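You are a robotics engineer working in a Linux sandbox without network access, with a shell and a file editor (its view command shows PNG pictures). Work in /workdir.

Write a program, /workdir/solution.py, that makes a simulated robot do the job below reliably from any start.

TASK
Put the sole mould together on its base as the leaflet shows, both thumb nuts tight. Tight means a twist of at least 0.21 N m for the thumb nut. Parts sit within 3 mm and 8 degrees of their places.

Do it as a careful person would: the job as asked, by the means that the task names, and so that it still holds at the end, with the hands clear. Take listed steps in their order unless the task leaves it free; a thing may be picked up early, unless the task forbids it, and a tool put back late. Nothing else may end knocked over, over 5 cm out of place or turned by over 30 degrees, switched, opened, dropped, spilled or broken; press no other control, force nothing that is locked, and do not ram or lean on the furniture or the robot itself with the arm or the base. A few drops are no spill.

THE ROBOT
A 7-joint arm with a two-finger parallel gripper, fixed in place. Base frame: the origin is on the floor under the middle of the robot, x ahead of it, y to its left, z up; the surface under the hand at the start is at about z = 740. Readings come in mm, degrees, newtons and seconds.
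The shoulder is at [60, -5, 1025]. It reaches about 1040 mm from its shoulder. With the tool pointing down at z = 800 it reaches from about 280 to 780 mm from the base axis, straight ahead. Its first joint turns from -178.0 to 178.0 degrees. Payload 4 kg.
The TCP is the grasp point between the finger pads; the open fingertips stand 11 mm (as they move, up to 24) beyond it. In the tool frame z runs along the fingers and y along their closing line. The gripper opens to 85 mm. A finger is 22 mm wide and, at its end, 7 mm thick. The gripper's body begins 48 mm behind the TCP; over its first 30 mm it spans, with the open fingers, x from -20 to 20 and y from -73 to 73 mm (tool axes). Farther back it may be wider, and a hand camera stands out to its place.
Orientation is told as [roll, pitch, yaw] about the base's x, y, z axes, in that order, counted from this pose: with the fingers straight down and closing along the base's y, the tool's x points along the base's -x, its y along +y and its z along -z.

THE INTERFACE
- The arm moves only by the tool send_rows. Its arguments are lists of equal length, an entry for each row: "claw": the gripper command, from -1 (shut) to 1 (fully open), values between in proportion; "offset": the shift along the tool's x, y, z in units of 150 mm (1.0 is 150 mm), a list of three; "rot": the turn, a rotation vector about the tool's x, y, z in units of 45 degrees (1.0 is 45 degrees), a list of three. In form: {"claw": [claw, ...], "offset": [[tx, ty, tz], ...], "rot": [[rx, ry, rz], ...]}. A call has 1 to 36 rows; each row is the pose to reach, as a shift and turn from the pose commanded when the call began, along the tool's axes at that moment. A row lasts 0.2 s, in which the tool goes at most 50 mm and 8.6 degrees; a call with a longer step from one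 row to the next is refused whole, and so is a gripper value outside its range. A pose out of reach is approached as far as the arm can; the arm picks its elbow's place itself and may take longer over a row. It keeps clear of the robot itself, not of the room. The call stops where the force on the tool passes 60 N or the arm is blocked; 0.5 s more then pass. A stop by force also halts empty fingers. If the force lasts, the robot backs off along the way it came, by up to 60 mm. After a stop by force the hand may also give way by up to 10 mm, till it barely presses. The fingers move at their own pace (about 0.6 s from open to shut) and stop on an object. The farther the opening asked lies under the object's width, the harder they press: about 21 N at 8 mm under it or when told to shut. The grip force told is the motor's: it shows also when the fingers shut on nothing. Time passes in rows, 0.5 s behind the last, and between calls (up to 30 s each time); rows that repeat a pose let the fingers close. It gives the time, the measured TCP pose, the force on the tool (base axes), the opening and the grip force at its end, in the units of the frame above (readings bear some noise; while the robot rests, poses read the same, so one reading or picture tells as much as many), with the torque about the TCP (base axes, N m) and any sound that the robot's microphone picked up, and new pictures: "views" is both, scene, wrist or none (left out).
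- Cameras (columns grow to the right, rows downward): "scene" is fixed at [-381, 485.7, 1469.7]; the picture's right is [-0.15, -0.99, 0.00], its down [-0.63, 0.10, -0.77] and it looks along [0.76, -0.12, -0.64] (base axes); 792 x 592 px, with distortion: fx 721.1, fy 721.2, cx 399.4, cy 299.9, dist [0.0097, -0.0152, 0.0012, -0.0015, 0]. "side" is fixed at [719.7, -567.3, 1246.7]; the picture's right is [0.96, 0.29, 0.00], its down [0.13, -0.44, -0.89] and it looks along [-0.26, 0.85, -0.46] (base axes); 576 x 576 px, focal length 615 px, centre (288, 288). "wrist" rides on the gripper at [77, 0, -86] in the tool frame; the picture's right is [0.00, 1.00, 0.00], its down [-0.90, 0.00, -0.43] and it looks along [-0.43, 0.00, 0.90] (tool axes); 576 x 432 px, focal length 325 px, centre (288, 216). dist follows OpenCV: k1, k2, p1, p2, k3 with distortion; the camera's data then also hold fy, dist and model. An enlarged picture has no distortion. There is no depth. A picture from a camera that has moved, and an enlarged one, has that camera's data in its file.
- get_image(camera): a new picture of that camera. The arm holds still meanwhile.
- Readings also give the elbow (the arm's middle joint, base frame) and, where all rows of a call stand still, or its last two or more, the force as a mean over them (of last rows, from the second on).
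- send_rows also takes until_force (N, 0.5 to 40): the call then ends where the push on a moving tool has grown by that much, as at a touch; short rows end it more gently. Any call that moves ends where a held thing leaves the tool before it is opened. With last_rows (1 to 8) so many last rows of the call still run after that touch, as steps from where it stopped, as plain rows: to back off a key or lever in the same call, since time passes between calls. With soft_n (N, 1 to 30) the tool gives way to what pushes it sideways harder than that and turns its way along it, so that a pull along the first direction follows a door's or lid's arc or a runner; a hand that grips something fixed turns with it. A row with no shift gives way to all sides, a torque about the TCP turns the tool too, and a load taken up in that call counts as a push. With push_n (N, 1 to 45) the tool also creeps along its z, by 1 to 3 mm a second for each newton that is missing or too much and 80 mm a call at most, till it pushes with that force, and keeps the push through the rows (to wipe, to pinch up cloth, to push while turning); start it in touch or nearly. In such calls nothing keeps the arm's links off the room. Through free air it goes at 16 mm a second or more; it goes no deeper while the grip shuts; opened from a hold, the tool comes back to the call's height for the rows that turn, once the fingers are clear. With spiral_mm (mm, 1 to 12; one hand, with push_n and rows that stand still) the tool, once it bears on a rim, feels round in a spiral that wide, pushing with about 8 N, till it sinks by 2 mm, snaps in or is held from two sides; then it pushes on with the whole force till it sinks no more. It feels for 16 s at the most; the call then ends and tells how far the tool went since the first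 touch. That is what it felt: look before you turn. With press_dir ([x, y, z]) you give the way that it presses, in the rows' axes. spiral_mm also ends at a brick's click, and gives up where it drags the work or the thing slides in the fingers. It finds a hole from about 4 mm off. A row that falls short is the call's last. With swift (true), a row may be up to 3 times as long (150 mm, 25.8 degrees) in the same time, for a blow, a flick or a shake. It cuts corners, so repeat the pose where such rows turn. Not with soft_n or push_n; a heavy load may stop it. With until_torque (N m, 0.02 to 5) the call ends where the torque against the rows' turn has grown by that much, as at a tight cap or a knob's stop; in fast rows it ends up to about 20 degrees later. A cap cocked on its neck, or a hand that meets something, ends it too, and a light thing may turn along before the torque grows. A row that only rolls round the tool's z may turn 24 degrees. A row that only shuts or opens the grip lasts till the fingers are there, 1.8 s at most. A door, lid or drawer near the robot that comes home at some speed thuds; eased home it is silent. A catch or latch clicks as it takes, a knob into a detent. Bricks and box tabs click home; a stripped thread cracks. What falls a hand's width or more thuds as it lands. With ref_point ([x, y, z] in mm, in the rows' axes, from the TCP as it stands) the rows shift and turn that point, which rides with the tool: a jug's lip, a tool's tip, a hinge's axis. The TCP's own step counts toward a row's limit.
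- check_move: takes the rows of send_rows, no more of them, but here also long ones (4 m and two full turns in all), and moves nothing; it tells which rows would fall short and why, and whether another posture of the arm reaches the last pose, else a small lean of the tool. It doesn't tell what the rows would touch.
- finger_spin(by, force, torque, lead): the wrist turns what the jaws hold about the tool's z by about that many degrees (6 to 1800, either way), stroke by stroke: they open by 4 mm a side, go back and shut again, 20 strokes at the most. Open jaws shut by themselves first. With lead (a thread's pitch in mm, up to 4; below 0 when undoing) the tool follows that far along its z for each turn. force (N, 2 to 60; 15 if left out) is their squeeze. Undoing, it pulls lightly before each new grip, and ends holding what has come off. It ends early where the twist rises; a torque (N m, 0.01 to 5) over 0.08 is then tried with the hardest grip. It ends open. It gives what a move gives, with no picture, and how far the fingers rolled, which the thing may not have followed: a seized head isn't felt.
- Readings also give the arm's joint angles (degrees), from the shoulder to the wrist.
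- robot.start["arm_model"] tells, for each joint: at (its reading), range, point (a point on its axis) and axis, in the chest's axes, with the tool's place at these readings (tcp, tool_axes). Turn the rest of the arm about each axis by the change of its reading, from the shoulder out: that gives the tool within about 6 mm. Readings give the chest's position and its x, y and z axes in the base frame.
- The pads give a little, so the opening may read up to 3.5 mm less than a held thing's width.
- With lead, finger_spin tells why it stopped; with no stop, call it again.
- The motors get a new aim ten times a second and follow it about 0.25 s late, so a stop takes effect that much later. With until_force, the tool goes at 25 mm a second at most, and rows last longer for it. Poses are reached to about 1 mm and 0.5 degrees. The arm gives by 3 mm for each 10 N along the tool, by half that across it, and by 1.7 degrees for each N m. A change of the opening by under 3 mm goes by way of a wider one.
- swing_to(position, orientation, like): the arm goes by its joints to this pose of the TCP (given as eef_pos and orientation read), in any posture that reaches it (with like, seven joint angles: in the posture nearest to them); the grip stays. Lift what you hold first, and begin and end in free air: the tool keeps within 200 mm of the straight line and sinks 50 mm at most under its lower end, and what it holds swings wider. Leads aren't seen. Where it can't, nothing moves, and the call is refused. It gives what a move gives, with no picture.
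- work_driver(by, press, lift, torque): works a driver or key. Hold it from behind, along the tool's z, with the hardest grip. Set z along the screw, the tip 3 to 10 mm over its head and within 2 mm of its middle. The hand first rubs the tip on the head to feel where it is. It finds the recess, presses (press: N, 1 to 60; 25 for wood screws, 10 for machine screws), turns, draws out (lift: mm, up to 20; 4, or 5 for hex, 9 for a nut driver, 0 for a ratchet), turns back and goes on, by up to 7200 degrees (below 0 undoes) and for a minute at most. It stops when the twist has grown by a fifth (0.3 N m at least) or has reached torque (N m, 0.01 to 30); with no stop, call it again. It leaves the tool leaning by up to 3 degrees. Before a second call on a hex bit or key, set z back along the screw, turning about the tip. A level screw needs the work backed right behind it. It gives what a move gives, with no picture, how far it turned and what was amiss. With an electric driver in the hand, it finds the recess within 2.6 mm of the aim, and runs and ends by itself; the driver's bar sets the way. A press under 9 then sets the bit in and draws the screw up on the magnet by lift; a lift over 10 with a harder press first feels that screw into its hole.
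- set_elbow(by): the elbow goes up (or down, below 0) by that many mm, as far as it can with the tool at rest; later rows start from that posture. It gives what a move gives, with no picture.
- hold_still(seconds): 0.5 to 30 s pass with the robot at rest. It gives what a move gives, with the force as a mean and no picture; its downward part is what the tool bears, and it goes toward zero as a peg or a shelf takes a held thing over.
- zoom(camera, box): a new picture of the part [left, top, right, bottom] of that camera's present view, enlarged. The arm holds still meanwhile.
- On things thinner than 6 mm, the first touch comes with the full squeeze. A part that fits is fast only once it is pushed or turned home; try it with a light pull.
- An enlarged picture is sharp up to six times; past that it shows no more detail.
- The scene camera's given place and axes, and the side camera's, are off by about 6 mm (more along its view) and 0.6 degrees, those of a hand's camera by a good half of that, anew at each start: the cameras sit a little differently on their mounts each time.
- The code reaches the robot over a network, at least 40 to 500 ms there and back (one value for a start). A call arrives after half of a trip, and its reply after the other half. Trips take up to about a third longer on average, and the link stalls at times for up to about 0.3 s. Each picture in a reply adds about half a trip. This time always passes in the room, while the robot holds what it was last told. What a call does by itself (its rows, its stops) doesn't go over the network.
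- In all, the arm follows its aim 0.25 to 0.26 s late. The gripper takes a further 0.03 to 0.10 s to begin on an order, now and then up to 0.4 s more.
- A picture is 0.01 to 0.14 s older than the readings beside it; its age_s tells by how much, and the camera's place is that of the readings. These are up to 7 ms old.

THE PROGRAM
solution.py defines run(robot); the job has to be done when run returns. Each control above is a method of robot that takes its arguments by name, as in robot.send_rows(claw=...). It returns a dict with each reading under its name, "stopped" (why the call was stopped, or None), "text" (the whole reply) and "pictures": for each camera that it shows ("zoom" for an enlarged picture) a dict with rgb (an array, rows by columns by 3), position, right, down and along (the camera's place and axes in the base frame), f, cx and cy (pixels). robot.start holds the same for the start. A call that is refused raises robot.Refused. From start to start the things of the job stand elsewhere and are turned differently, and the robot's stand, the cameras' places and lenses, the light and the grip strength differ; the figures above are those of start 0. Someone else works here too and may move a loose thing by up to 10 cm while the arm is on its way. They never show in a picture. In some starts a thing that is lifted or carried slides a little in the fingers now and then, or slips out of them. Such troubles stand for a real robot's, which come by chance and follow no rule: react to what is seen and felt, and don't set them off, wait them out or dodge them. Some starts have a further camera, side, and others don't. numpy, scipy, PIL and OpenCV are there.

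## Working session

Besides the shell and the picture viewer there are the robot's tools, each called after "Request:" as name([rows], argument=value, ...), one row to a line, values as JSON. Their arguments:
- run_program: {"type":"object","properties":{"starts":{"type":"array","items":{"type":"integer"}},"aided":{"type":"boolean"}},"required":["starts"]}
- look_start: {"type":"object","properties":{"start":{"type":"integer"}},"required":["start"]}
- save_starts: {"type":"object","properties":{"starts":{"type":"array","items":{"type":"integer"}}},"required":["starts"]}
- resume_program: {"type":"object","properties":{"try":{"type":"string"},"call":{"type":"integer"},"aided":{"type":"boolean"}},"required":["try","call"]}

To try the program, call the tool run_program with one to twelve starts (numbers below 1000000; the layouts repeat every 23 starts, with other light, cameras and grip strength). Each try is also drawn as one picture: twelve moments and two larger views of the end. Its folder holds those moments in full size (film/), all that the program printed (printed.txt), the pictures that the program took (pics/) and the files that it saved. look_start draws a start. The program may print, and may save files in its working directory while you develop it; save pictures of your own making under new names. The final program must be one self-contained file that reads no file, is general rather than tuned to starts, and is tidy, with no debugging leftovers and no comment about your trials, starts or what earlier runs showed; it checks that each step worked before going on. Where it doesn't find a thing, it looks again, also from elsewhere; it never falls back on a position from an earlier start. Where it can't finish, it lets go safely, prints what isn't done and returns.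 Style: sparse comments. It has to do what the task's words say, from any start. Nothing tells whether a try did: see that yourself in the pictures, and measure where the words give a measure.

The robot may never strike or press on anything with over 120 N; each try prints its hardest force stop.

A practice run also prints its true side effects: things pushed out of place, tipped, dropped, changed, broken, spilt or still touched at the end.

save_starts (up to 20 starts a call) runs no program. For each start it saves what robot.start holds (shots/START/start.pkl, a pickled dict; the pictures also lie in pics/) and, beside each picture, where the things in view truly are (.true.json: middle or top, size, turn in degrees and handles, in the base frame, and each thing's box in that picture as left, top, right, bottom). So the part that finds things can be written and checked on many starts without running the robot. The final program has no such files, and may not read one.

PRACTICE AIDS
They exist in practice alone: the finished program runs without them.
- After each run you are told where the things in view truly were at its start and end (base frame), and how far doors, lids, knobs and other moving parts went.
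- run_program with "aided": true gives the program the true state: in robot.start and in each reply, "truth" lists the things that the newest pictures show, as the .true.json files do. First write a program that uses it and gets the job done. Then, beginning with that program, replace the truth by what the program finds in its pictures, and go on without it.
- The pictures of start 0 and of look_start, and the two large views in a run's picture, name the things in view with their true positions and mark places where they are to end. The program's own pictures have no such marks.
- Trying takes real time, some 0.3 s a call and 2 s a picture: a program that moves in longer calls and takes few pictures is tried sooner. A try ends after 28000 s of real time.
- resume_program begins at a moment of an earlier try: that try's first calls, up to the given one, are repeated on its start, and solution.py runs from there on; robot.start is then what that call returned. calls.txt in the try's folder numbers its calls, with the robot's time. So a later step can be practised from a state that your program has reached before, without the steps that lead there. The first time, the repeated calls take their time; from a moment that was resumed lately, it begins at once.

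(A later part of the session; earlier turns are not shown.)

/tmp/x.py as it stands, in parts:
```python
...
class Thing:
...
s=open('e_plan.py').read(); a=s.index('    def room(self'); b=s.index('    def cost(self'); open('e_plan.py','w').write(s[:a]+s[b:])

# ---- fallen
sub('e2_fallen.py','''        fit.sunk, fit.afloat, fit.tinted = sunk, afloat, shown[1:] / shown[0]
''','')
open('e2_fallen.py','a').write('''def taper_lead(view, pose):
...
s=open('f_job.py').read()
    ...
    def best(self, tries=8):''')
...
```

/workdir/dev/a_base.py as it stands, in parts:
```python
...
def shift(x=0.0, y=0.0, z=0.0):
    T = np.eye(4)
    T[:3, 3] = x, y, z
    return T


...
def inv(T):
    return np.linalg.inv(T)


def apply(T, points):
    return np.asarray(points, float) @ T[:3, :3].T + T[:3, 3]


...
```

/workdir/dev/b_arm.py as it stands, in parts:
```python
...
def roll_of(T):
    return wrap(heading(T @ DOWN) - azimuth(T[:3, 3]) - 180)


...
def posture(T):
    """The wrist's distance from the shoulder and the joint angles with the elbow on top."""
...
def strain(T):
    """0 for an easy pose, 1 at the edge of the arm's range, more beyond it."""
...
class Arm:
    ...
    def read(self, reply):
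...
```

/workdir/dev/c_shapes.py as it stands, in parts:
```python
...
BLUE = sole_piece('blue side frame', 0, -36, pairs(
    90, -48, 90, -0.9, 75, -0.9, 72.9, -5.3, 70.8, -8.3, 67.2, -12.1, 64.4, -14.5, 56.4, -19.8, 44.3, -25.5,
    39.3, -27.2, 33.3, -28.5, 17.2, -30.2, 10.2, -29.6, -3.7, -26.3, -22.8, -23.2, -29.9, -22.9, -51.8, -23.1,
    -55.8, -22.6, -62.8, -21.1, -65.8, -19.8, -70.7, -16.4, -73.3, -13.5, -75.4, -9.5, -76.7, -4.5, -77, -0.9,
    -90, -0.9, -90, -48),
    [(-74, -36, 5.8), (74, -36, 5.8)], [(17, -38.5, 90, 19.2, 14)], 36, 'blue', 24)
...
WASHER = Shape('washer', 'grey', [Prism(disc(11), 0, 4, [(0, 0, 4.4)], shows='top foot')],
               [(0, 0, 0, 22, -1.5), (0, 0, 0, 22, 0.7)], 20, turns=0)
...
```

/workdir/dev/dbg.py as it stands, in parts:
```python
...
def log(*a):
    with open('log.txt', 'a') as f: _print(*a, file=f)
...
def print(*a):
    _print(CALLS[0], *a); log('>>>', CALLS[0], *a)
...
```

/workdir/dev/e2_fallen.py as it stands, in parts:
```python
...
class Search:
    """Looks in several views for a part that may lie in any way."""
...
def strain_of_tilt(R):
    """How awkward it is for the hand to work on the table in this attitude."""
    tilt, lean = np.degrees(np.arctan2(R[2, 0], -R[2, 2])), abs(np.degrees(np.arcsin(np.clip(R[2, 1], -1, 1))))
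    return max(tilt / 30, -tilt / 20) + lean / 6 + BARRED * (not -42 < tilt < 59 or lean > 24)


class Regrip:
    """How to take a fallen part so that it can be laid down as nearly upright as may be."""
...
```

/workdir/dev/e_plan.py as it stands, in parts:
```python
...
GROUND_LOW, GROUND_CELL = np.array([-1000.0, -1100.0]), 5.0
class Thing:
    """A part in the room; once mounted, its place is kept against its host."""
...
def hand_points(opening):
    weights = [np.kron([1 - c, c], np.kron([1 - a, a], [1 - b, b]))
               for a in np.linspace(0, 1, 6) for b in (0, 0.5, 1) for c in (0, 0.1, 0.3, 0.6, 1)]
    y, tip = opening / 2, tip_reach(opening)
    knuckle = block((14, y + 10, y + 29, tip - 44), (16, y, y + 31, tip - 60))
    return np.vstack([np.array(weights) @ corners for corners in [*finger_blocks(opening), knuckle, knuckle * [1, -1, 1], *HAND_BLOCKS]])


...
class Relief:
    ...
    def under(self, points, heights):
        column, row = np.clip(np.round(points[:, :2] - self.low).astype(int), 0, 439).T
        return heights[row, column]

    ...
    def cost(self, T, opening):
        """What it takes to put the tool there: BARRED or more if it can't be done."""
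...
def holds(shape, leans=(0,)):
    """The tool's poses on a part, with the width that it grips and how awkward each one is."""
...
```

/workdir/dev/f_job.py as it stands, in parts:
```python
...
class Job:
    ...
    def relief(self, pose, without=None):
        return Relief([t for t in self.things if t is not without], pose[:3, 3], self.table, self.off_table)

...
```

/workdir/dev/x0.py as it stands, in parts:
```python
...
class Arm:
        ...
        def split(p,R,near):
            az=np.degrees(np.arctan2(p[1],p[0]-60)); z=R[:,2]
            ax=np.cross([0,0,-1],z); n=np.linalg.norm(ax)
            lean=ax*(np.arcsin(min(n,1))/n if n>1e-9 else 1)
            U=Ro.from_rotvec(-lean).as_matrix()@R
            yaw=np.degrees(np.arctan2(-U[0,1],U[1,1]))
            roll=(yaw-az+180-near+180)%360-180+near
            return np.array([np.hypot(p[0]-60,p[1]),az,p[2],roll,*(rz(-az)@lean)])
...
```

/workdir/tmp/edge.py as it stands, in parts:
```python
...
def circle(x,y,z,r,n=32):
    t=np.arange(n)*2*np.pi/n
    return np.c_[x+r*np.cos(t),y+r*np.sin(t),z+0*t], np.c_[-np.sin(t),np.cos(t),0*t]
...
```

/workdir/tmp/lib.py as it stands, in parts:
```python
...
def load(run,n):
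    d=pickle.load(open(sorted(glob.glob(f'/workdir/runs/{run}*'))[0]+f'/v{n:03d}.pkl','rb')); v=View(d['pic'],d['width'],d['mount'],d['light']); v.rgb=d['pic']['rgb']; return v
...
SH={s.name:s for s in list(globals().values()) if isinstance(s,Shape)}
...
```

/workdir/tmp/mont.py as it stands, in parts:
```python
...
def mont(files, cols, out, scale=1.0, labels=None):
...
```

Request:
run_program(starts=[3,6], aided=true)

```text
start 3: the program ran to its end; ended at 1286 s after 601 calls; force stops 0; side effects: none; picture: runs/025_start3/film.png
truly, at the start (base frame, mm): mould base middle [391.0, 539.0, 776.0], turned 128.0 degrees; heel insert middle [32.0, 567.0, 746.0], turned 92.0 degrees; waist insert middle [491.0, 289.0, 746.0], turned -70.0 degrees; ball insert middle [355.0, 353.0, 746.0], turned 118.0 degrees; toe insert middle [203.0, 555.0, 746.0], turned -165.0 degrees; heel core middle [344.0, 727.0, 744.0], turned -140.0 degrees; size plug middle [274.0, 751.0, 750.0], turned 56.0 degrees; guide pin middle [554.0, 238.0, 769.0], turned -42.0 degrees; guide pin middle [591.0, 205.0, 769.0], turned -42.0 degrees; guide pin middle [629.0, 171.0, 769.0], turned -42.0 degrees; guide pin middle [666.0, 138.0, 769.0], turned -42.0 degrees; side frame middle [191.0, 438.0, 752.0], turned -55.0 degrees; side frame middle [132.0, 686.0, 752.0], turned 54.0 degrees; mould lid middle [739.0, 318.0, 752.0], turned -111.0 degrees; sprue bush middle [429.0, 249.0, 753.0], turned -153.0 degrees; washer middle [539.0, 184.0, 769.0], turned -42.0 degrees
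truly, at the end (base frame, mm): mould base middle [391.0, 539.0, 776.0], turned 128.0 degrees; heel insert middle [32.0, 567.0, 746.0], turned 92.0 degrees; waist insert middle [491.0, 289.0, 746.0], turned -70.0 degrees; ball insert middle [386.0, 506.0, 771.0], turned -43.0 degrees; toe insert middle [203.0, 555.0, 746.0], turned -165.0 degrees; heel core middle [344.0, 727.0, 744.0], turned -140.0 degrees; size plug middle [274.0, 751.0, 750.0], turned 56.0 degrees; guide pin middle [411.0, 494.0, 785.0], turned 28.0 degrees; guide pin middle [592.0, 205.0, 769.0], turned -42.0 degrees; guide pin middle [629.0, 171.0, 769.0], turned -42.0 degrees; guide pin middle [666.0, 138.0, 769.0], turned -42.0 degrees; side frame middle [191.0, 438.0, 752.0], turned -55.0 degrees; side frame middle [132.0, 686.0, 752.0], turned 54.0 degrees; mould lid middle [739.0, 318.0, 752.0], turned -111.0 degrees; sprue bush middle [311.0, 435.0, 753.0], turned -116.0 degrees; washer middle [372.0, 573.0, 762.0], turned -165.0 degrees
46 OK guide pin [233.1 563. ] ([411.0, 493.0, 785.0], 'tilt', 0, 'yaw', 27.0) 112 s
82 OK sprue bush [310. 433.] ([311.0, 435.0, 753.0], 'tilt', 0, 'yaw', -116.0) 139 s
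106 Trying again: the fingers met something beside the ball insert.
123 Trying again: the fingers met something beside the ball insert.
140 Trying again: the fingers met something beside the ball insert.
157 Trying again: the fingers met something beside the ball insert.
174 Trying again: the fingers met something beside the ball insert.
191 Trying again: the fingers met something beside the ball insert.
209 Trying again: the fingers met something beside the ball insert.
226 Trying again: the fingers met something beside the ball insert.
243 Trying again: the fingers met something beside the ball insert.
260 Trying again: the fingers met something beside the ball insert.
277 Trying again: the fingers met something beside the ball insert.
294 Trying again: the fingers met something beside the ball insert.
294 FAIL ball insert Stuck('a step has failed time and again')
321 Trying again: the fingers missed the washer.
340 Trying again: the fingers missed the washer.
359 Trying again: the fingers missed the washer.
379 Trying again: the fingers missed the washer.
398 Trying again: the fingers missed the washer.
417 Trying again: the fingers missed the washer.
437 Trying again: the fingers missed the washer.
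456 Trying again: the fingers missed the washer.
476 Trying again: the fingers missed the washer.
495 Trying again: the fingers missed the washer.
514 Trying again: the fingers missed the washer.
534 Trying again: the fingers missed the washer.
534 FAIL washer Stuck('a step has failed time and again')

start 6: the program ran to its end; ended at 948 s after 372 calls; force stops 0; side effects: none; picture: runs/025_start6/film.png
truly, at the start (base frame, mm): mould base middle [455.0, 477.0, 776.0], turned 127.0 degrees; heel insert middle [183.0, 431.0, 746.0], turned 74.0 degrees; waist insert middle [629.0, 491.0, 746.0], turned 34.0 degrees; ball insert middle [356.0, 641.0, 746.0], turned -21.0 degrees; toe insert middle [327.0, 336.0, 746.0], turned -154.0 degrees; heel core middle [381.0, 375.0, 744.0], turned -79.0 degrees; size plug middle [193.0, 589.0, 750.0], turned 47.0 degrees; guide pin middle [555.0, 322.0, 769.0], turned -44.0 degrees; guide pin middle [591.0, 287.0, 769.0], turned -44.0 degrees; guide pin middle [627.0, 252.0, 769.0], turned -44.0 degrees; guide pin middle [663.0, 217.0, 769.0], turned -44.0 degrees; side frame middle [215.0, 658.0, 752.0], turned -52.0 degrees; side frame middle [217.0, 842.0, 752.0], turned 99.0 degrees; mould lid middle [764.0, 341.0, 752.0], turned -54.0 degrees; sprue bush middle [456.0, 208.0, 753.0], turned -79.0 degrees; washer middle [538.0, 269.0, 769.0], turned -44.0 degrees
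truly, at the end (base frame, mm): mould base middle [455.0, 477.0, 776.0], turned 127.0 degrees; heel insert middle [183.0, 431.0, 746.0], turned 74.0 degrees; waist insert middle [234.0, 534.0, 746.0], turned -18.0 degrees; ball insert middle [356.0, 641.0, 746.0], turned -21.0 degrees; toe insert middle [327.0, 336.0, 746.0], turned -154.0 degrees; heel core middle [381.0, 375.0, 744.0], turned -79.0 degrees; size plug middle [78.0, 588.0, 750.0], turned 33.0 degrees; guide pin middle [555.0, 322.0, 769.0], turned -44.0 degrees; guide pin middle [591.0, 287.0, 769.0], turned -44.0 degrees; guide pin middle [627.0, 252.0, 769.0], turned -44.0 degrees; guide pin middle [663.0, 217.0, 769.0], turned -44.0 degrees; side frame middle [450.0, 514.0, 782.0], turned -47.0 degrees; side frame middle [217.0, 842.0, 752.0], turned 99.0 degrees; mould lid middle [764.0, 341.0, 752.0], turned -54.0 degrees; sprue bush middle [456.0, 208.0, 753.0], turned -79.0 degrees; washer middle [538.0, 269.0, 769.0], turned -44.0 degrees
65 OK thumb nut [292.3 476.4] None 182 s
102 OK size plug [ 80.6 589.6] ([78.0, 588.0, 750.0], 'tilt', 0, 'yaw', 33.0) 140 s
121 Trying again: the fallen blue side frame is out of reach.
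134 Trying again: the fallen blue side frame is out of reach.
147 Trying again: the fallen blue side frame is out of reach.
160 Trying again: the fallen blue side frame is out of reach.
173 Trying again: the fallen blue side frame is out of reach.
187 Trying again: the fallen blue side frame is out of reach.
200 Trying again: the fallen blue side frame is out of reach.
213 Trying again: the fallen blue side frame is out of reach.
227 Trying again: the fallen blue side frame is out of reach.
240 Trying again: the fallen blue side frame is out of reach.
254 Trying again: the fallen blue side frame is out of reach.
267 Trying again: the fallen blue side frame is out of reach.
267 FAIL blue side frame Stuck('a step has failed time and again')
322 OK waist insert [233.  532.6] ([234.0, 534.0, 746.0], 'tilt', 0, 'yaw', -18.0) 360 s
```

```bash
cd /workdir/runs; cut -c1-230 025_start3/log.txt | awk 'NR<52 || /==/ {print} /washer/ && n++<14 {print}' | uniq | head -90; echo; cut -c1-230 025_start6/log.txt | grep -v 'out of reach' | awk '!(/blue side/ && n++>8)' | head -90
```

```text
 27 stock   v13 missing []
== guide pin 80
 27 plan    cost 0.39 w10 tilt 0 lean 0 open 26 
 29 seen    v13 guide pin [-0.7  1.1 -2.5] [553.3 239.2 743.1]
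 32 grip    err [ 1.3  0.7 -0. ] [-0.3  0.  -0.2] F [-1.1  0.1  0.3] w 9.8 30.8 t 72.2
   dropped [399.7 499.1] ([411.0, 493.0, 786.0], 'tilt', 0, 'yaw', 27.0)
 40 found   guide pin [(np.float64(0.52), array([462.3, 692.9, 756.7]), 63), (np.float64(0.45), array([345.9, 367.1, 752.7]), 90), (np.float64(0.32), array([501. , 663. , 748.9]), 87)]
 46 inspect guide pin [np.float64(0.27), np.float64(0.25)] [468.6 690.4 752.6] [-79.7  37.7  47.2]
   admit guide pin [233.1 563.  764.6] slant 0 fallen False TRUE ([411.0, 493.0, 785.0], 'tilt', 0, 'yaw', 27.0)
>>> 46 OK guide pin [233.1 563. ] ([411.0, 493.0, 785.0], 'tilt', 0, 'yaw', 27.0) 112 s
== sprue bush 192
 46 plan    cost 0.39 w22 tilt 0 lean 0 open 38 
 49 seen    v20 sprue bush [ 0.1  0.1 -0. ] [427.7 250.  739.1]
 52 grip    err [0.9 0.1 1.3] [ 0.1 -0.1  0. ] F [0.1 1.1 0.1] w 21.9 31.2 t 134.4
   dropped [403.8 473.7] ([407.0, 467.0, 769.0], 'tilt', 67, 'yaw', 54.0)
 63 found   sprue bush [(np.float64(0.82), array([406.1, 467.7, 769.5]), 66)]
 69 inspect sprue bush [np.float64(0.83), np.float64(0.2)] [405.6 467.9 769.5] [ 72.4 -60.1  33.7]
   admit sprue bush [405.6 467.9 769.5] slant 70 fallen True TRUE ([407.0, 467.0, 769.0], 'tilt', 67, 'yaw', 54.0)
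 69 regrip  sprue bush 5.6 0 22 40 16 -90 55
 74 grip    err [-1.1 -0.8 -0.3] [-0.2 -0.2  0.1] F [ 0.3  0.1 -0.2] w 22.1 30.8 t 190.5
 74 setdown 0.2 6 [310.  433.  738.8] 500 92
 79 laid    err [0.6 1.1 1.1] [ 0.2 -0.  -0. ] F [0.6 0.2 0.2] w 22.1 31.3 t 205.7
   admit sprue bush [310.  433.  751.9] slant 0 fallen False TRUE ([311.0, 435.0, 753.0], 'tilt', 0, 'yaw', -116.0)
>>> 82 OK sprue bush [310. 433.] ([311.0, 435.0, 753.0], 'tilt', 0, 'yaw', -116.0) 139 s
== ball insert 331
 82 plan    cost 0.39 w54.7 tilt 0 lean 0 open 70.7 
 85 seen    v27 ball insert [-1.4  1.9 -0.1] [354.5 353.5 739.1]
 88 grip    err [-1.   1.4 -0.5] [ 0.1  0.1 -0. ] F [-1.1 -0.3  0.4] w 54.7 30.6 t 220.1
   dropped [384.9 508.3] ([386.0, 509.0, 771.0], 'tilt', 10, 'yaw', -42.0)
 97 found   ball insert [(np.float64(0.9), array([384.2, 509.5, 771.3]), 11)]
103 inspect ball insert [np.float64(0.93), np.float64(0.72), np.float64(0.68), np.float64(0.73)] [384.5 509.5 771.4] [ -8.  -17.3  98.2]
   admit ball insert [384.5 509.5 771.4] slant 11 fallen True TRUE ([386.0, 509.0, 771.0], 'tilt', 10, 'yaw', -42.0)
103 regrip  ball insert 2.7 0 34.8 52.8 11 -10 0
>>> 106 Trying again: the fingers met something beside the ball insert.
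114 found   ball insert [(np.float64(0.9), array([384.3, 509.4, 771.4]), 11)]
120 inspect ball insert [np.float64(0.92), np.float64(0.7), np.float64(0.68), np.float64(0.72)] [384.4 509.5 771. ] [ -7.6 -17.   98.3]
   admit ball insert [384.4 509.5 771. ] slant 11 fallen True TRUE ([386.0, 509.0, 771.0], 'tilt', 10, 'yaw', -42.0)
120 regrip  ball insert 2.7 0 34.8 52.8 11 -11 0
>>> 123 Trying again: the fingers met something beside the ball insert.
131 found   ball insert [(np.float64(0.9), array([384.3, 509.6, 771.7]), 11)]
137 inspect ball insert [np.float64(0.9), np.float64(0.69), np.float64(0.67), np.float64(0.72)] [384.5 509.3 771.2] [ -8.1 -17.3  98.2]
   admit ball insert [384.5 509.3 771.2] slant 11 fallen True TRUE ([386.0, 509.0, 771.0], 'tilt', 10, 'yaw', -42.0)
137 regrip  ball insert 2.7 0 34.8 52.8 11 -10 0
>>> 140 Trying again: the fingers met something beside the ball insert.
148 found   ball insert [(np.float64(0.92), array([384.2, 509.4, 771. ]), 11)]
154 inspect ball insert [np.float64(0.92), np.float64(0.7), np.float64(0.68), np.float64(0.74)] [384.4 509.6 771.4] [ -7.9 -17.2  98.2]
   admit ball insert [384.4 509.6 771.4] slant 11 fallen True TRUE ([386.0, 509.0, 771.0], 'tilt', 10, 'yaw', -42.0)
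154 regrip  ball insert 2.7 0 34.8 52.8 11 -10 0
>>> 157 Trying again: the fingers met something beside the ball insert.
165 found   ball insert [(np.float64(0.92), array([384.3, 509.5, 771.1]), 11)]
171 inspect ball insert [np.float64(0.9), np.float64(0.69), np.float64(0.66), np.float64(0.72)] [384.4 509.6 771.7] [ -8.  -17.8  98.1]
== washer 1186
297 seen    v100 washer [-1.   1.7 -2.5] [538.8 185.4 766.4]
310 found   washer [(np.float64(1.0), array([371.7, 572.9, 762.1]), 1)]
316 inspect washer [np.float64(0.96), np.float64(0.91)] [371.5 572.8 762.4] [ -0.1  -0.9 100. ]
   admit washer [371.5 572.8 762.4] slant 1 fallen True TRUE ([373.0, 572.0, 762.0], 'tilt', 0, 'yaw', -165.0)
316 regrip  washer 5.7 0 22 40 1 -32 0
>>> 321 Trying again: the fingers missed the washer.
329 found   washer [(np.float64(0.99), array([371.4, 572.7, 762.3]), 3)]
335 inspect washer [np.float64(0.98), np.float64(0.93)] [371.6 572.6 762.4] [ -0.   -0.3 100. ]
   admit washer [371.6 572.6 762.4] slant 0 fallen True TRUE ([373.0, 572.0, 762.0], 'tilt', 0, 'yaw', -165.0)
335 regrip  washer 5.6 0 22 40 0 -16 0
>>> 340 Trying again: the fingers missed the washer.
348 found   washer [(np.float64(0.99), array([371.4, 572.7, 761.9]), 2)]
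354 inspect washer [np.float64(0.97), np.float64(0.94)] [371.5 572.8 762.4] [  0.3  -0.3 100. ]

 32 stock   v15 missing []
== thumb nut 108
 32 plan    cost 0.39 w28 tilt 0 lean 0 open 44 
 34 seen    v15 thumb nut [-0.3  1.1 -0. ] [284.2 432.6 740.2]
 37 grip    err [-0.6  0.4 -0.8] [ 0.2 -0.  -0.1] F [0.  0.1 0.4] w 25.7 42.2 t 99.3
   dropped [397.5 470.5] None
 47 found   thumb nut [(np.float64(0.91), array([388. , 476.2, 768. ]), 1)]
 53 inspect thumb nut [np.float64(0.8), np.float64(0.27), np.float64(0.79), np.float64(0.55), np.float64(0.47)] [388. 476. 768.] [  0.1  -0.  100. ]
   admit thumb nut [388. 476. 768.] slant 0 fallen True TRUE None
 53 regrip  thumb nut 1.5 0 28 46 0 109 0
 57 grip    err [ 0.4  0.5 -0.9] [ 0.  -0.   0.2] F [-0.9 -0.5 -0.8] w 27.2 42.3 t 175.3
 57 setdown 0.0 6 [292.3 476.4 740.2] 530 -90
 62 laid    err [ 0.9 -1.3  0.1] [-0.   0.1 -0.3] F [-1.2  0.3  0.8] w 27.2 42.9 t 191.2
   admit thumb nut [292.3 476.4 748.2] slant 0 fallen False TRUE None
>>> 65 OK thumb nut [292.3 476.4] None 182 s
== size plug 290
 65 plan    cost 0.39 w11.8 tilt 0 lean 0 open 27.8 
 68 seen    v22 size plug [ 0.8 -0.1 -0. ] [193.1 590.1 740.2]
 71 grip    err [-0.1  0.1 -0.4] [0.2 0.1 0.3] F [0.5 0.1 1.1] w 11.4 42.6 t 209.9
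   dropped [196.9 588.6] ([120.0, 600.0, 746.0], 'tilt', 90, 'yaw', -95.0)
 81 found   size plug [(np.float64(0.95), array([119.5, 600.5, 745.4]), 90)]
 87 inspect size plug [np.float64(0.95), np.float64(0.95)] [120.1 601.2 747. ] [99.6 -9.2  0. ]
   admit size plug [120.1 601.2 747. ] slant 90 fallen True TRUE ([120.0, 600.0, 746.0], 'tilt', 90, 'yaw', -95.0)
 87 regrip  size plug 6.3 0 11.8 29.8 55 92 35
 91 grip    err [ 0.3  1.  -0.7] [-0.1  0.  -0. ] F [ 0.3 -0.6 -0.3] w 12.2 43.0 t 266.9
 91 setdown 0.0 6 [ 80.6 589.6 739.6] 590 -88
 95 laid    err [ 0.5 -0.3  0. ] [-0. -0. -0.] F [0.4 0.  0.3] w 12.2 42.8 t 281.1
102 ink     0.37549603174603174
   admit size plug [ 80.6 589.6 750.6] slant 0 fallen False TRUE ([78.0, 588.0, 750.0], 'tilt', 0, 'yaw', 33.0)
>>> 102 OK size plug [ 80.6 589.6] ([78.0, 588.0, 750.0], 'tilt', 0, 'yaw', 33.0) 140 s
== blue side frame 430
102 plan    cost 0.39 w19.2 tilt 0 lean 0 open 35.2 
104 seen    v31 blue side frame [-0.4  0.2  0. ] [206.3 652.1 740.2]
107 grip    err [-0.6  0.6  0.8] [ 0.  -0.2  0.3] F [-0.8  0.   1.3] w 19.8 43.0 t 306.0
   dropped [454.2 496.1] ([455.0, 515.0, 800.0], 'tilt', 27, 'yaw', -51.0)
115 found   blue side frame [(np.float64(0.9), array([450. , 511.5, 802.9]), 27)]
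121 inspect blue side frame [np.float64(0.92), np.float64(0.14), np.float64(0.74), np.float64(0.13)] [450.1 511.4 802.9] [43.9  9.6 89.3]
   admit blue side frame [450.1 511.4 802.9] slant 27 fallen True TRUE ([455.0, 515.0, 800.0], 'tilt', 27, 'yaw', -51.0)
121 regrip  blue side frame 124.4 0 19.2 37.2 62 71 45
128 found   blue side frame [(np.float64(0.91), array([450.4, 511.5, 803. ]), 27)]
134 inspect blue side frame [np.float64(0.91), np.float64(0.13), np.float64(0.73), np.float64(0.13)] [450.2 511.4 802.9] [44.   9.7 89.3]
   admit blue side frame [450.2 511.4 802.9] slant 27 fallen True TRUE ([455.0, 515.0, 800.0], 'tilt', 27, 'yaw', -51.0)
Traceback (most recent call last):
  File "solution.py", line 1787, in run
    job.insist(stand, shape)
    ~~~~~~~~~~^^^^^^^^^^^^^^
  File "solution.py", line 1644, in insist
    raise Stuck('a step has failed time and again')
<run_path>.Stuck: a step has failed time and again

== waist insert 1281
268 plan    cost 1.07 w36 tilt 8 lean 0 open 52 
270 seen    v104 waist insert [ 0.3 -0.6 -0. ] [628.7 491.6 740.2]
273 grip    err [ 0.3 -1.2  1.1] [-0.  -0.   0.1] F [-0.2 -0.8 -0.3] w 36.8 42.8 t 789.1
   dropped [490.6 502.1] ([546.0, 551.0, 746.0], 'tilt', 180, 'yaw', 115.0)
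282 found   waist insert [(np.float64(0.99), array([542.6, 552.4, 745.7]), 179)]
288 inspect waist insert [np.float64(0.99), np.float64(0.45), np.float64(0.55), np.float64(0.44)] [542.7 552.2 746.1] [  -0.8    0.7 -100. ]
   admit waist insert [542.7 552.2 746.1] slant 179 fallen True TRUE ([546.0, 551.0, 746.0], 'tilt', 180, 'yaw', 115.0)
288 regrip  waist insert 18.6 1 36 54 36 -108 55
293 grip    err [1.2 0.7 1.2] [ 0.2 -0.3  0. ] F [-0.3  0.1  3.3] w 36.0 42.8 t 852.7
293 setdown 3.5 6 [237.9 528.2 758.2] 557 95
298 laid    err [0.4 0.2 1.5] [-0.   0.1  0.1] F [-0.1  0.2  0.6] w 35.8 42.8 t 873.4
310 inspect waist insert [np.float64(0.57), np.float64(0.32), np.float64(0.35), np.float64(0.36), np.float64(0.0)] [232.3 532.9 757.7] [-92.7  37.6  -0.4]
310 regrip  waist insert 7.2 0 36 54 35 86 55
314 grip    err [ 0.  -0.   0.4] [0.1 0.  0.1] F [ 0.3 -0.1  0.2] w 35.7 42.9 t 924.3
314 setdown 0.2 6 [232.8 535.5 740.2] 563 -97
319 laid    err [ 0.9 -0.1 -0. ] [-0.3  0.1 -0.1] F [0.7 0.6 1.6] w 35.7 43.0 t 940.5
   admit waist insert [233.  532.6 746.2] slant 0 fallen False TRUE ([234.0, 534.0, 746.0], 'tilt', 0, 'yaw', -18.0)
>>> 322 OK waist insert [233.  532.6] ([234.0, 534.0, 746.0], 'tilt', 0, 'yaw', -18.0) 360 s
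```

```bash
cd /workdir/runs; grep -A3 'regrip  washer' 025_start3/log.txt | grep grip | cut -c1-200 | head -8; grep -n 'v1[0-9][0-9]\|v[0-9][0-9] ' 025_start3/log.txt | head -5; cd ../tmp; cat > w2.py <<'E'
from lib import *
ims=[load('025_start3',n).rgb[...,::-1] for n in (14,15,16,31,32,33)]+[load('025_start6',n).rgb[...,::-1] for n in (35,36,37)]
mont(ims,3,'a.png',0.8)
E
OMP_NUM_THREADS=1 python3 w2.py
```

```text
316 regrip  washer 5.7 0 22 40 1 -32 0
320 grip    err [ 0.2  0.3 -0.4] [-0.2 -0.   0.3] F [ 0.5  0.8 -1.1] w 32.6 30.7 t 740.9
335 regrip  washer 5.6 0 22 40 0 -16 0
339 grip    err [ 0.4 -0.9 -0. ] [-0.1 -0.3 -0. ] F [ 1.2 -3.2  1.3] w 34.8 30.8 t 787.2
354 regrip  washer 5.6 0 22 40 0 -16 0
358 grip    err [ 1.2 -0.1  0.5] [-0.2 -0.   0.3] F [ 0.9 -2.  -0.1] w 34.4 30.6 t 834.7
374 regrip  washer 5.6 0 22 40 0 -31 0
378 grip    err [-0.3 -0.3  0.9] [-0.  -0.1  0.4] F [ 0.4 -2.8  1.8] w 32.3 30.8 t 883.2
1: 27 stock   v13 missing []
4: 29 seen    v13 guide pin [-0.7  1.1 -2.5] [553.3 239.2 743.1]
13: 49 seen    v20 sprue bush [ 0.1  0.1 -0. ] [427.7 250.  739.1]
27: 85 seen    v27 ball insert [-1.4  1.9 -0.1] [354.5 353.5 739.1]
101:297 seen    v100 washer [-1.   1.7 -2.5] [538.8 185.4 766.4]
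```

View /workdir/tmp/a.png

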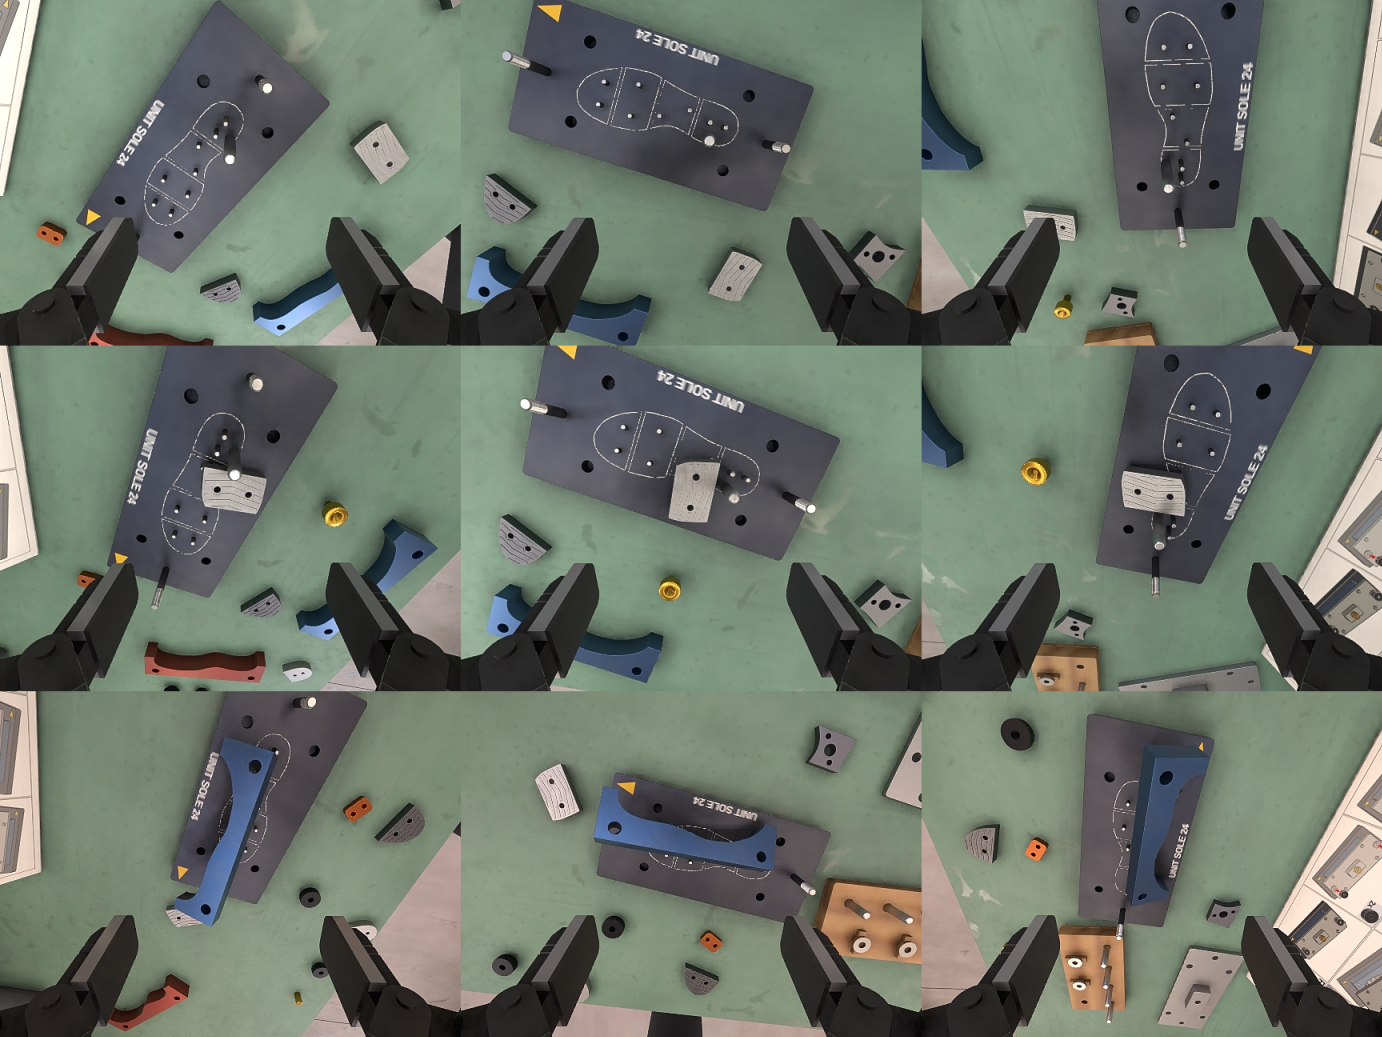

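```bash
cd /workdir/runs; grep -l 'slipped' */printed.txt; python3 - <<'E'
import glob,re,json,os
for f in sorted(glob.glob('*/log.txt')):
    L=open(f).read().splitlines()
    for i,l in enumerate(L):
        if 'slipped' in l:
            ctx=[x for x in L[max(0,i-14):i]]
            g=[x for x in ctx if ' grip ' in x]; s=[x for x in ctx if ' seen ' in x]; b=[x for x in ctx if '!' in x[:6]]
            print(f.split('/')[0], l[:12], '|', s[-1][4:90] if s else None, '|', g[-1][:4] if g else None, '|', b[-1][-90:] if b else None, '|', L[i-2][:30])
E
```

```text
015_start19/printed.txt
015_start2/printed.txt
018_start19/printed.txt
018_start2/printed.txt
021_start0/printed.txt
021_start10/printed.txt
021_start11/printed.txt
015_start19 >>> 235 Tryi | seen    v51 blue side frame [1.  1.2 0.4] [259.8 617.  740.8] | 234  | pped in row 8: the held thing left the tool; the commanded pose is now the measured one [] | 234 grip    err [ 0.  -0.1  0.
015_start19 >>> 263 Tryi | seen    v58 red side frame [-0.6  0.4  0.2] [ 91.4 781.4 740.8] | 262  | ped in row 15: the held thing left the tool; the commanded pose is now the measured one [] | 262 grip    err [0.7 0.2 0.4] 
015_start19 >>> 324 Tryi | seen    v71 washer [ 2.2 -2.6  2.3] [547.  235.3 768.1] | 323  | pped in row 7: the held thing left the tool; the commanded pose is now the measured one [] | 323 grip    err [ 0.2 -0.1  1.
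015_start2 >>> 93 Tryin | seen    v27 heel core [0.2 1.3 0.3] [198.8 290.8 739.7] |  92  | pped in row 7: the held thing left the tool; the commanded pose is now the measured one [] |  92 grip    err [-0.  -1.   0.
015_start2 >>> 280 Tryi | seen    v68 washer [-1.3 -1.1 -0.2] [467.5 180.6 767. ] | 279  | : the held thing left the tool; the commanded pose is now the measured one ['heard: thud'] | 279 grip    err [0.1 0.5 1.3] 
018_start19 >>> 321 Tryi | seen    v53 red side frame [0.1 0.2 0.1] [ 91.6 781.1 740.5] | 320  | d thing left the tool; the commanded pose is now the measured one [] [290.3, 638.9, 865.7] | 320 grip    err [ 0.2 -0.2  0.
018_start2 >>> 36 Tryin | seen    v15 waist insert [-0.1  1.   0.1] [558.4 268.  739.7] |  35  | d thing left the tool; the commanded pose is now the measured one [] [428.3, 512.5, 850.7] |  35 grip    err [ 0.7  0.7 -0.
021_start0 >>> 219 Tryi | seen    v45 blue side frame [-0.4  1.1 -0.2] [242.3 498.2 740.2] | 218  | d thing left the tool; the commanded pose is now the measured one [] [265.7, 484.9, 862.8] | 218 grip    err [-0.5 -0.7  0.
021_start0 >>> 233 Tryi | seen    v49 blue side frame [-0.1 -0.1 -0.1] [242.8 501.8 740.2] | 232  | d thing left the tool; the commanded pose is now the measured one [] [269.4, 483.5, 863.2] | 232 grip    err [-0.8 -0.1  0.
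021_start10 >>> 36 Tryin | seen    v15 waist insert [ 0.2 -2.9  0.1] [510.3  94.8 739.8] |  35  | d thing left the tool; the commanded pose is now the measured one [] [506.4, 127.9, 848.8] |  35 grip    err [-0.7  0.2 -0.
021_start10 >>> 104 Tryi | seen    v28 ball insert [ 1.8 -2.  -0.1] [420.2 224.6 739.8] | 103  | d thing left the tool; the commanded pose is now the measured one [] [483.5, 307.1, 850.7] | 103 grip    err [ 0.5 -0.2  1.
021_start10 >>> 573 Tryi | seen    v104 sprue bush [ 1.6 -3.  -0. ] [552.2 160.3 739.8] | 572  | d thing left the tool; the commanded pose is now the measured one [] [625.0, 178.1, 868.6] | 572 grip    err [0.5 0.7 1.3] 
021_start11 >>> 38 Tryin | seen    v15 waist insert [ 0.  -0.6  0.1] [528.1  46.8 740.3] |  37  | ld thing left the tool; the commanded pose is now the measured one [] [525.5, 99.1, 850.7] |  37 grip    err [0.6 0.2 0.4] 
022_start14 fail thumb n | seen    v51 thumb nut [-0.1  0.5 -0. ] [130.7 447.  740.3] | 164  | d thing left the tool; the commanded pose is now the measured one [] [231.3, 409.9, 852.1] | 164 grip    err [-0.4  0.1  0.
022_start18 fail guide p | seen    v34 guide pin [ 0.2 -0.3 -2.3] [648.3 181.6 744. ] |  98  | d thing left the tool; the commanded pose is now the measured one [] [645.2, 184.3, 880.7] |  98 grip    err [0.6 0.3 0.6] 
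022_start18 fail ball in | seen    v51 ball insert [-0.1  0.1 -0.1] [109.6 457.3 740. ] | 161  | d thing left the tool; the commanded pose is now the measured one [] [333.6, 421.4, 853.4] | 161 grip    err [-0.1  0.4  0.
```

```bash
cd /workdir/tmp; export OMP_NUM_THREADS=1; cat >> lib.py <<'E'
def state(run,name=None):
    f=sorted(glob.glob(f'/workdir/runs/{run}/state{name or "c*"}.pkl'))[0]; d=pickle.load(open(f,'rb'))
    job=Job.__new__(Job); T=d['things']; job.things=[Thing(SH[n],p) for n,p,h in T]
    for t,(n,p,h) in zip(job.things,T): t.host=None if h is None else job.things[h]
    job.base=job.things[0]; job.table=d['table']; job.ground=d['ground']; job.mount=d['mount']
    solid=cv2.morphologyEx(job.ground,cv2.MORPH_CLOSE,np.ones((9,9))); job.off_table=cv2.distanceTransform(1-solid,cv2.DIST_L2,3)*GROUND_CELL
    return job
E
cat > w3.py <<'E'
from lib import *
import resource
job=state('025_start6'); job.things=[t for t in job.things if t.shape is not BLUE]
V=[load('025_start6',n) for n in (35,36,37)]
t=time.time(); S=Search(V,BLUE,job.things,job.relief(shift(450,511,0))); f=S.best()[0]; print(f.merit,time.time()-t,resource.getrusage(0).ru_maxrss/1e3)
pose=f.pose; pickle.dump(pose,open('fr.pkl','wb'))
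job.things.append(Thing(BLUE,pose)); R=job.relief(pose)
for grip,w,a in list(holds(BLUE))[:2]:
    T=pose@grip; P=apply(T,hand_points(round(w+18))); d=R.under(P,R.near)-P[:,2]; i=d.argmax(); print(R.cost(T,w+18),strain(T),roll_of(T),d[i],apply(inv(T),P[i]),apply(inv(pose),P[i]),strain_of_tilt(T))
p=Regrip(BLUE,pose,R); print(p.cost)
t=time.time(); S=Search(V,WASHER,job.things,job.relief(shift(450,511,0))); f=S.best(2); print(time.time()-t,resource.getrusage(0).ru_maxrss/1e3)
E
python3 w3.py
```

```text
0.9178217821782179 12.128778457641602 225.164
238.15129359983268 2.0815644959945048 -98.6380723912931 5.51934799889591 [-11.    18.5   19.04] [  6.   -21.    19.12] 4.535036763120382
238.15129359983268 2.0815644959945048 81.36192760870688 5.51934799889591 [ 11.   -18.5   19.04] [  6.   -21.    19.12] 4.301899569181062
124.34029018437741
9.654927730560303 288.212
```

```bash
cd /workdir/tmp; export OMP_NUM_THREADS=1; cat > w3.py <<'E'
from lib import *
job=state('025_start6'); job.things=[t for t in job.things if t.shape is not BLUE]
pose=pickle.load(open('fr.pkl','rb')); print(pose)
job.things.append(Thing(BLUE,pose)); R=job.relief(pose)
grip,w,a=next(holds(BLUE)); T=pose@grip; print(posture(T), T)
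im=cv2.applyColorMap(np.clip((R.near-740)*2,0,255).astype(np.uint8),cv2.COLORMAP_JET); im=cv2.resize(im,None,fx=2,fy=2)
P=apply(T,hand_points(round(w+18)))
for p in P[P[:,2]<R.under(P,R.near)+15]: cv2.circle(im,((p[:2]-R.low)*2).astype(int).tolist(),1,(255,255,255))
cv2.imwrite('a.png',im)
E
python3 w3.py
```

```text
[[  0.62   0.65   0.44 441.98]
 [ -0.75   0.65   0.1  507.67]
 [ -0.22  -0.39   0.89 793.88]
 [  0.     0.     0.     1.  ]]
(np.float64(760.7731928638132), array([ 44.09,  84.22,   0.  ,   0.  , -15.56, 118.07, -96.74])) [[  0.62  -0.65  -0.44 467.61]
 [ -0.75  -0.65  -0.1  496.9 ]
 [ -0.22   0.39  -0.89 825.16]
 [  0.     0.     0.     1.  ]]
```

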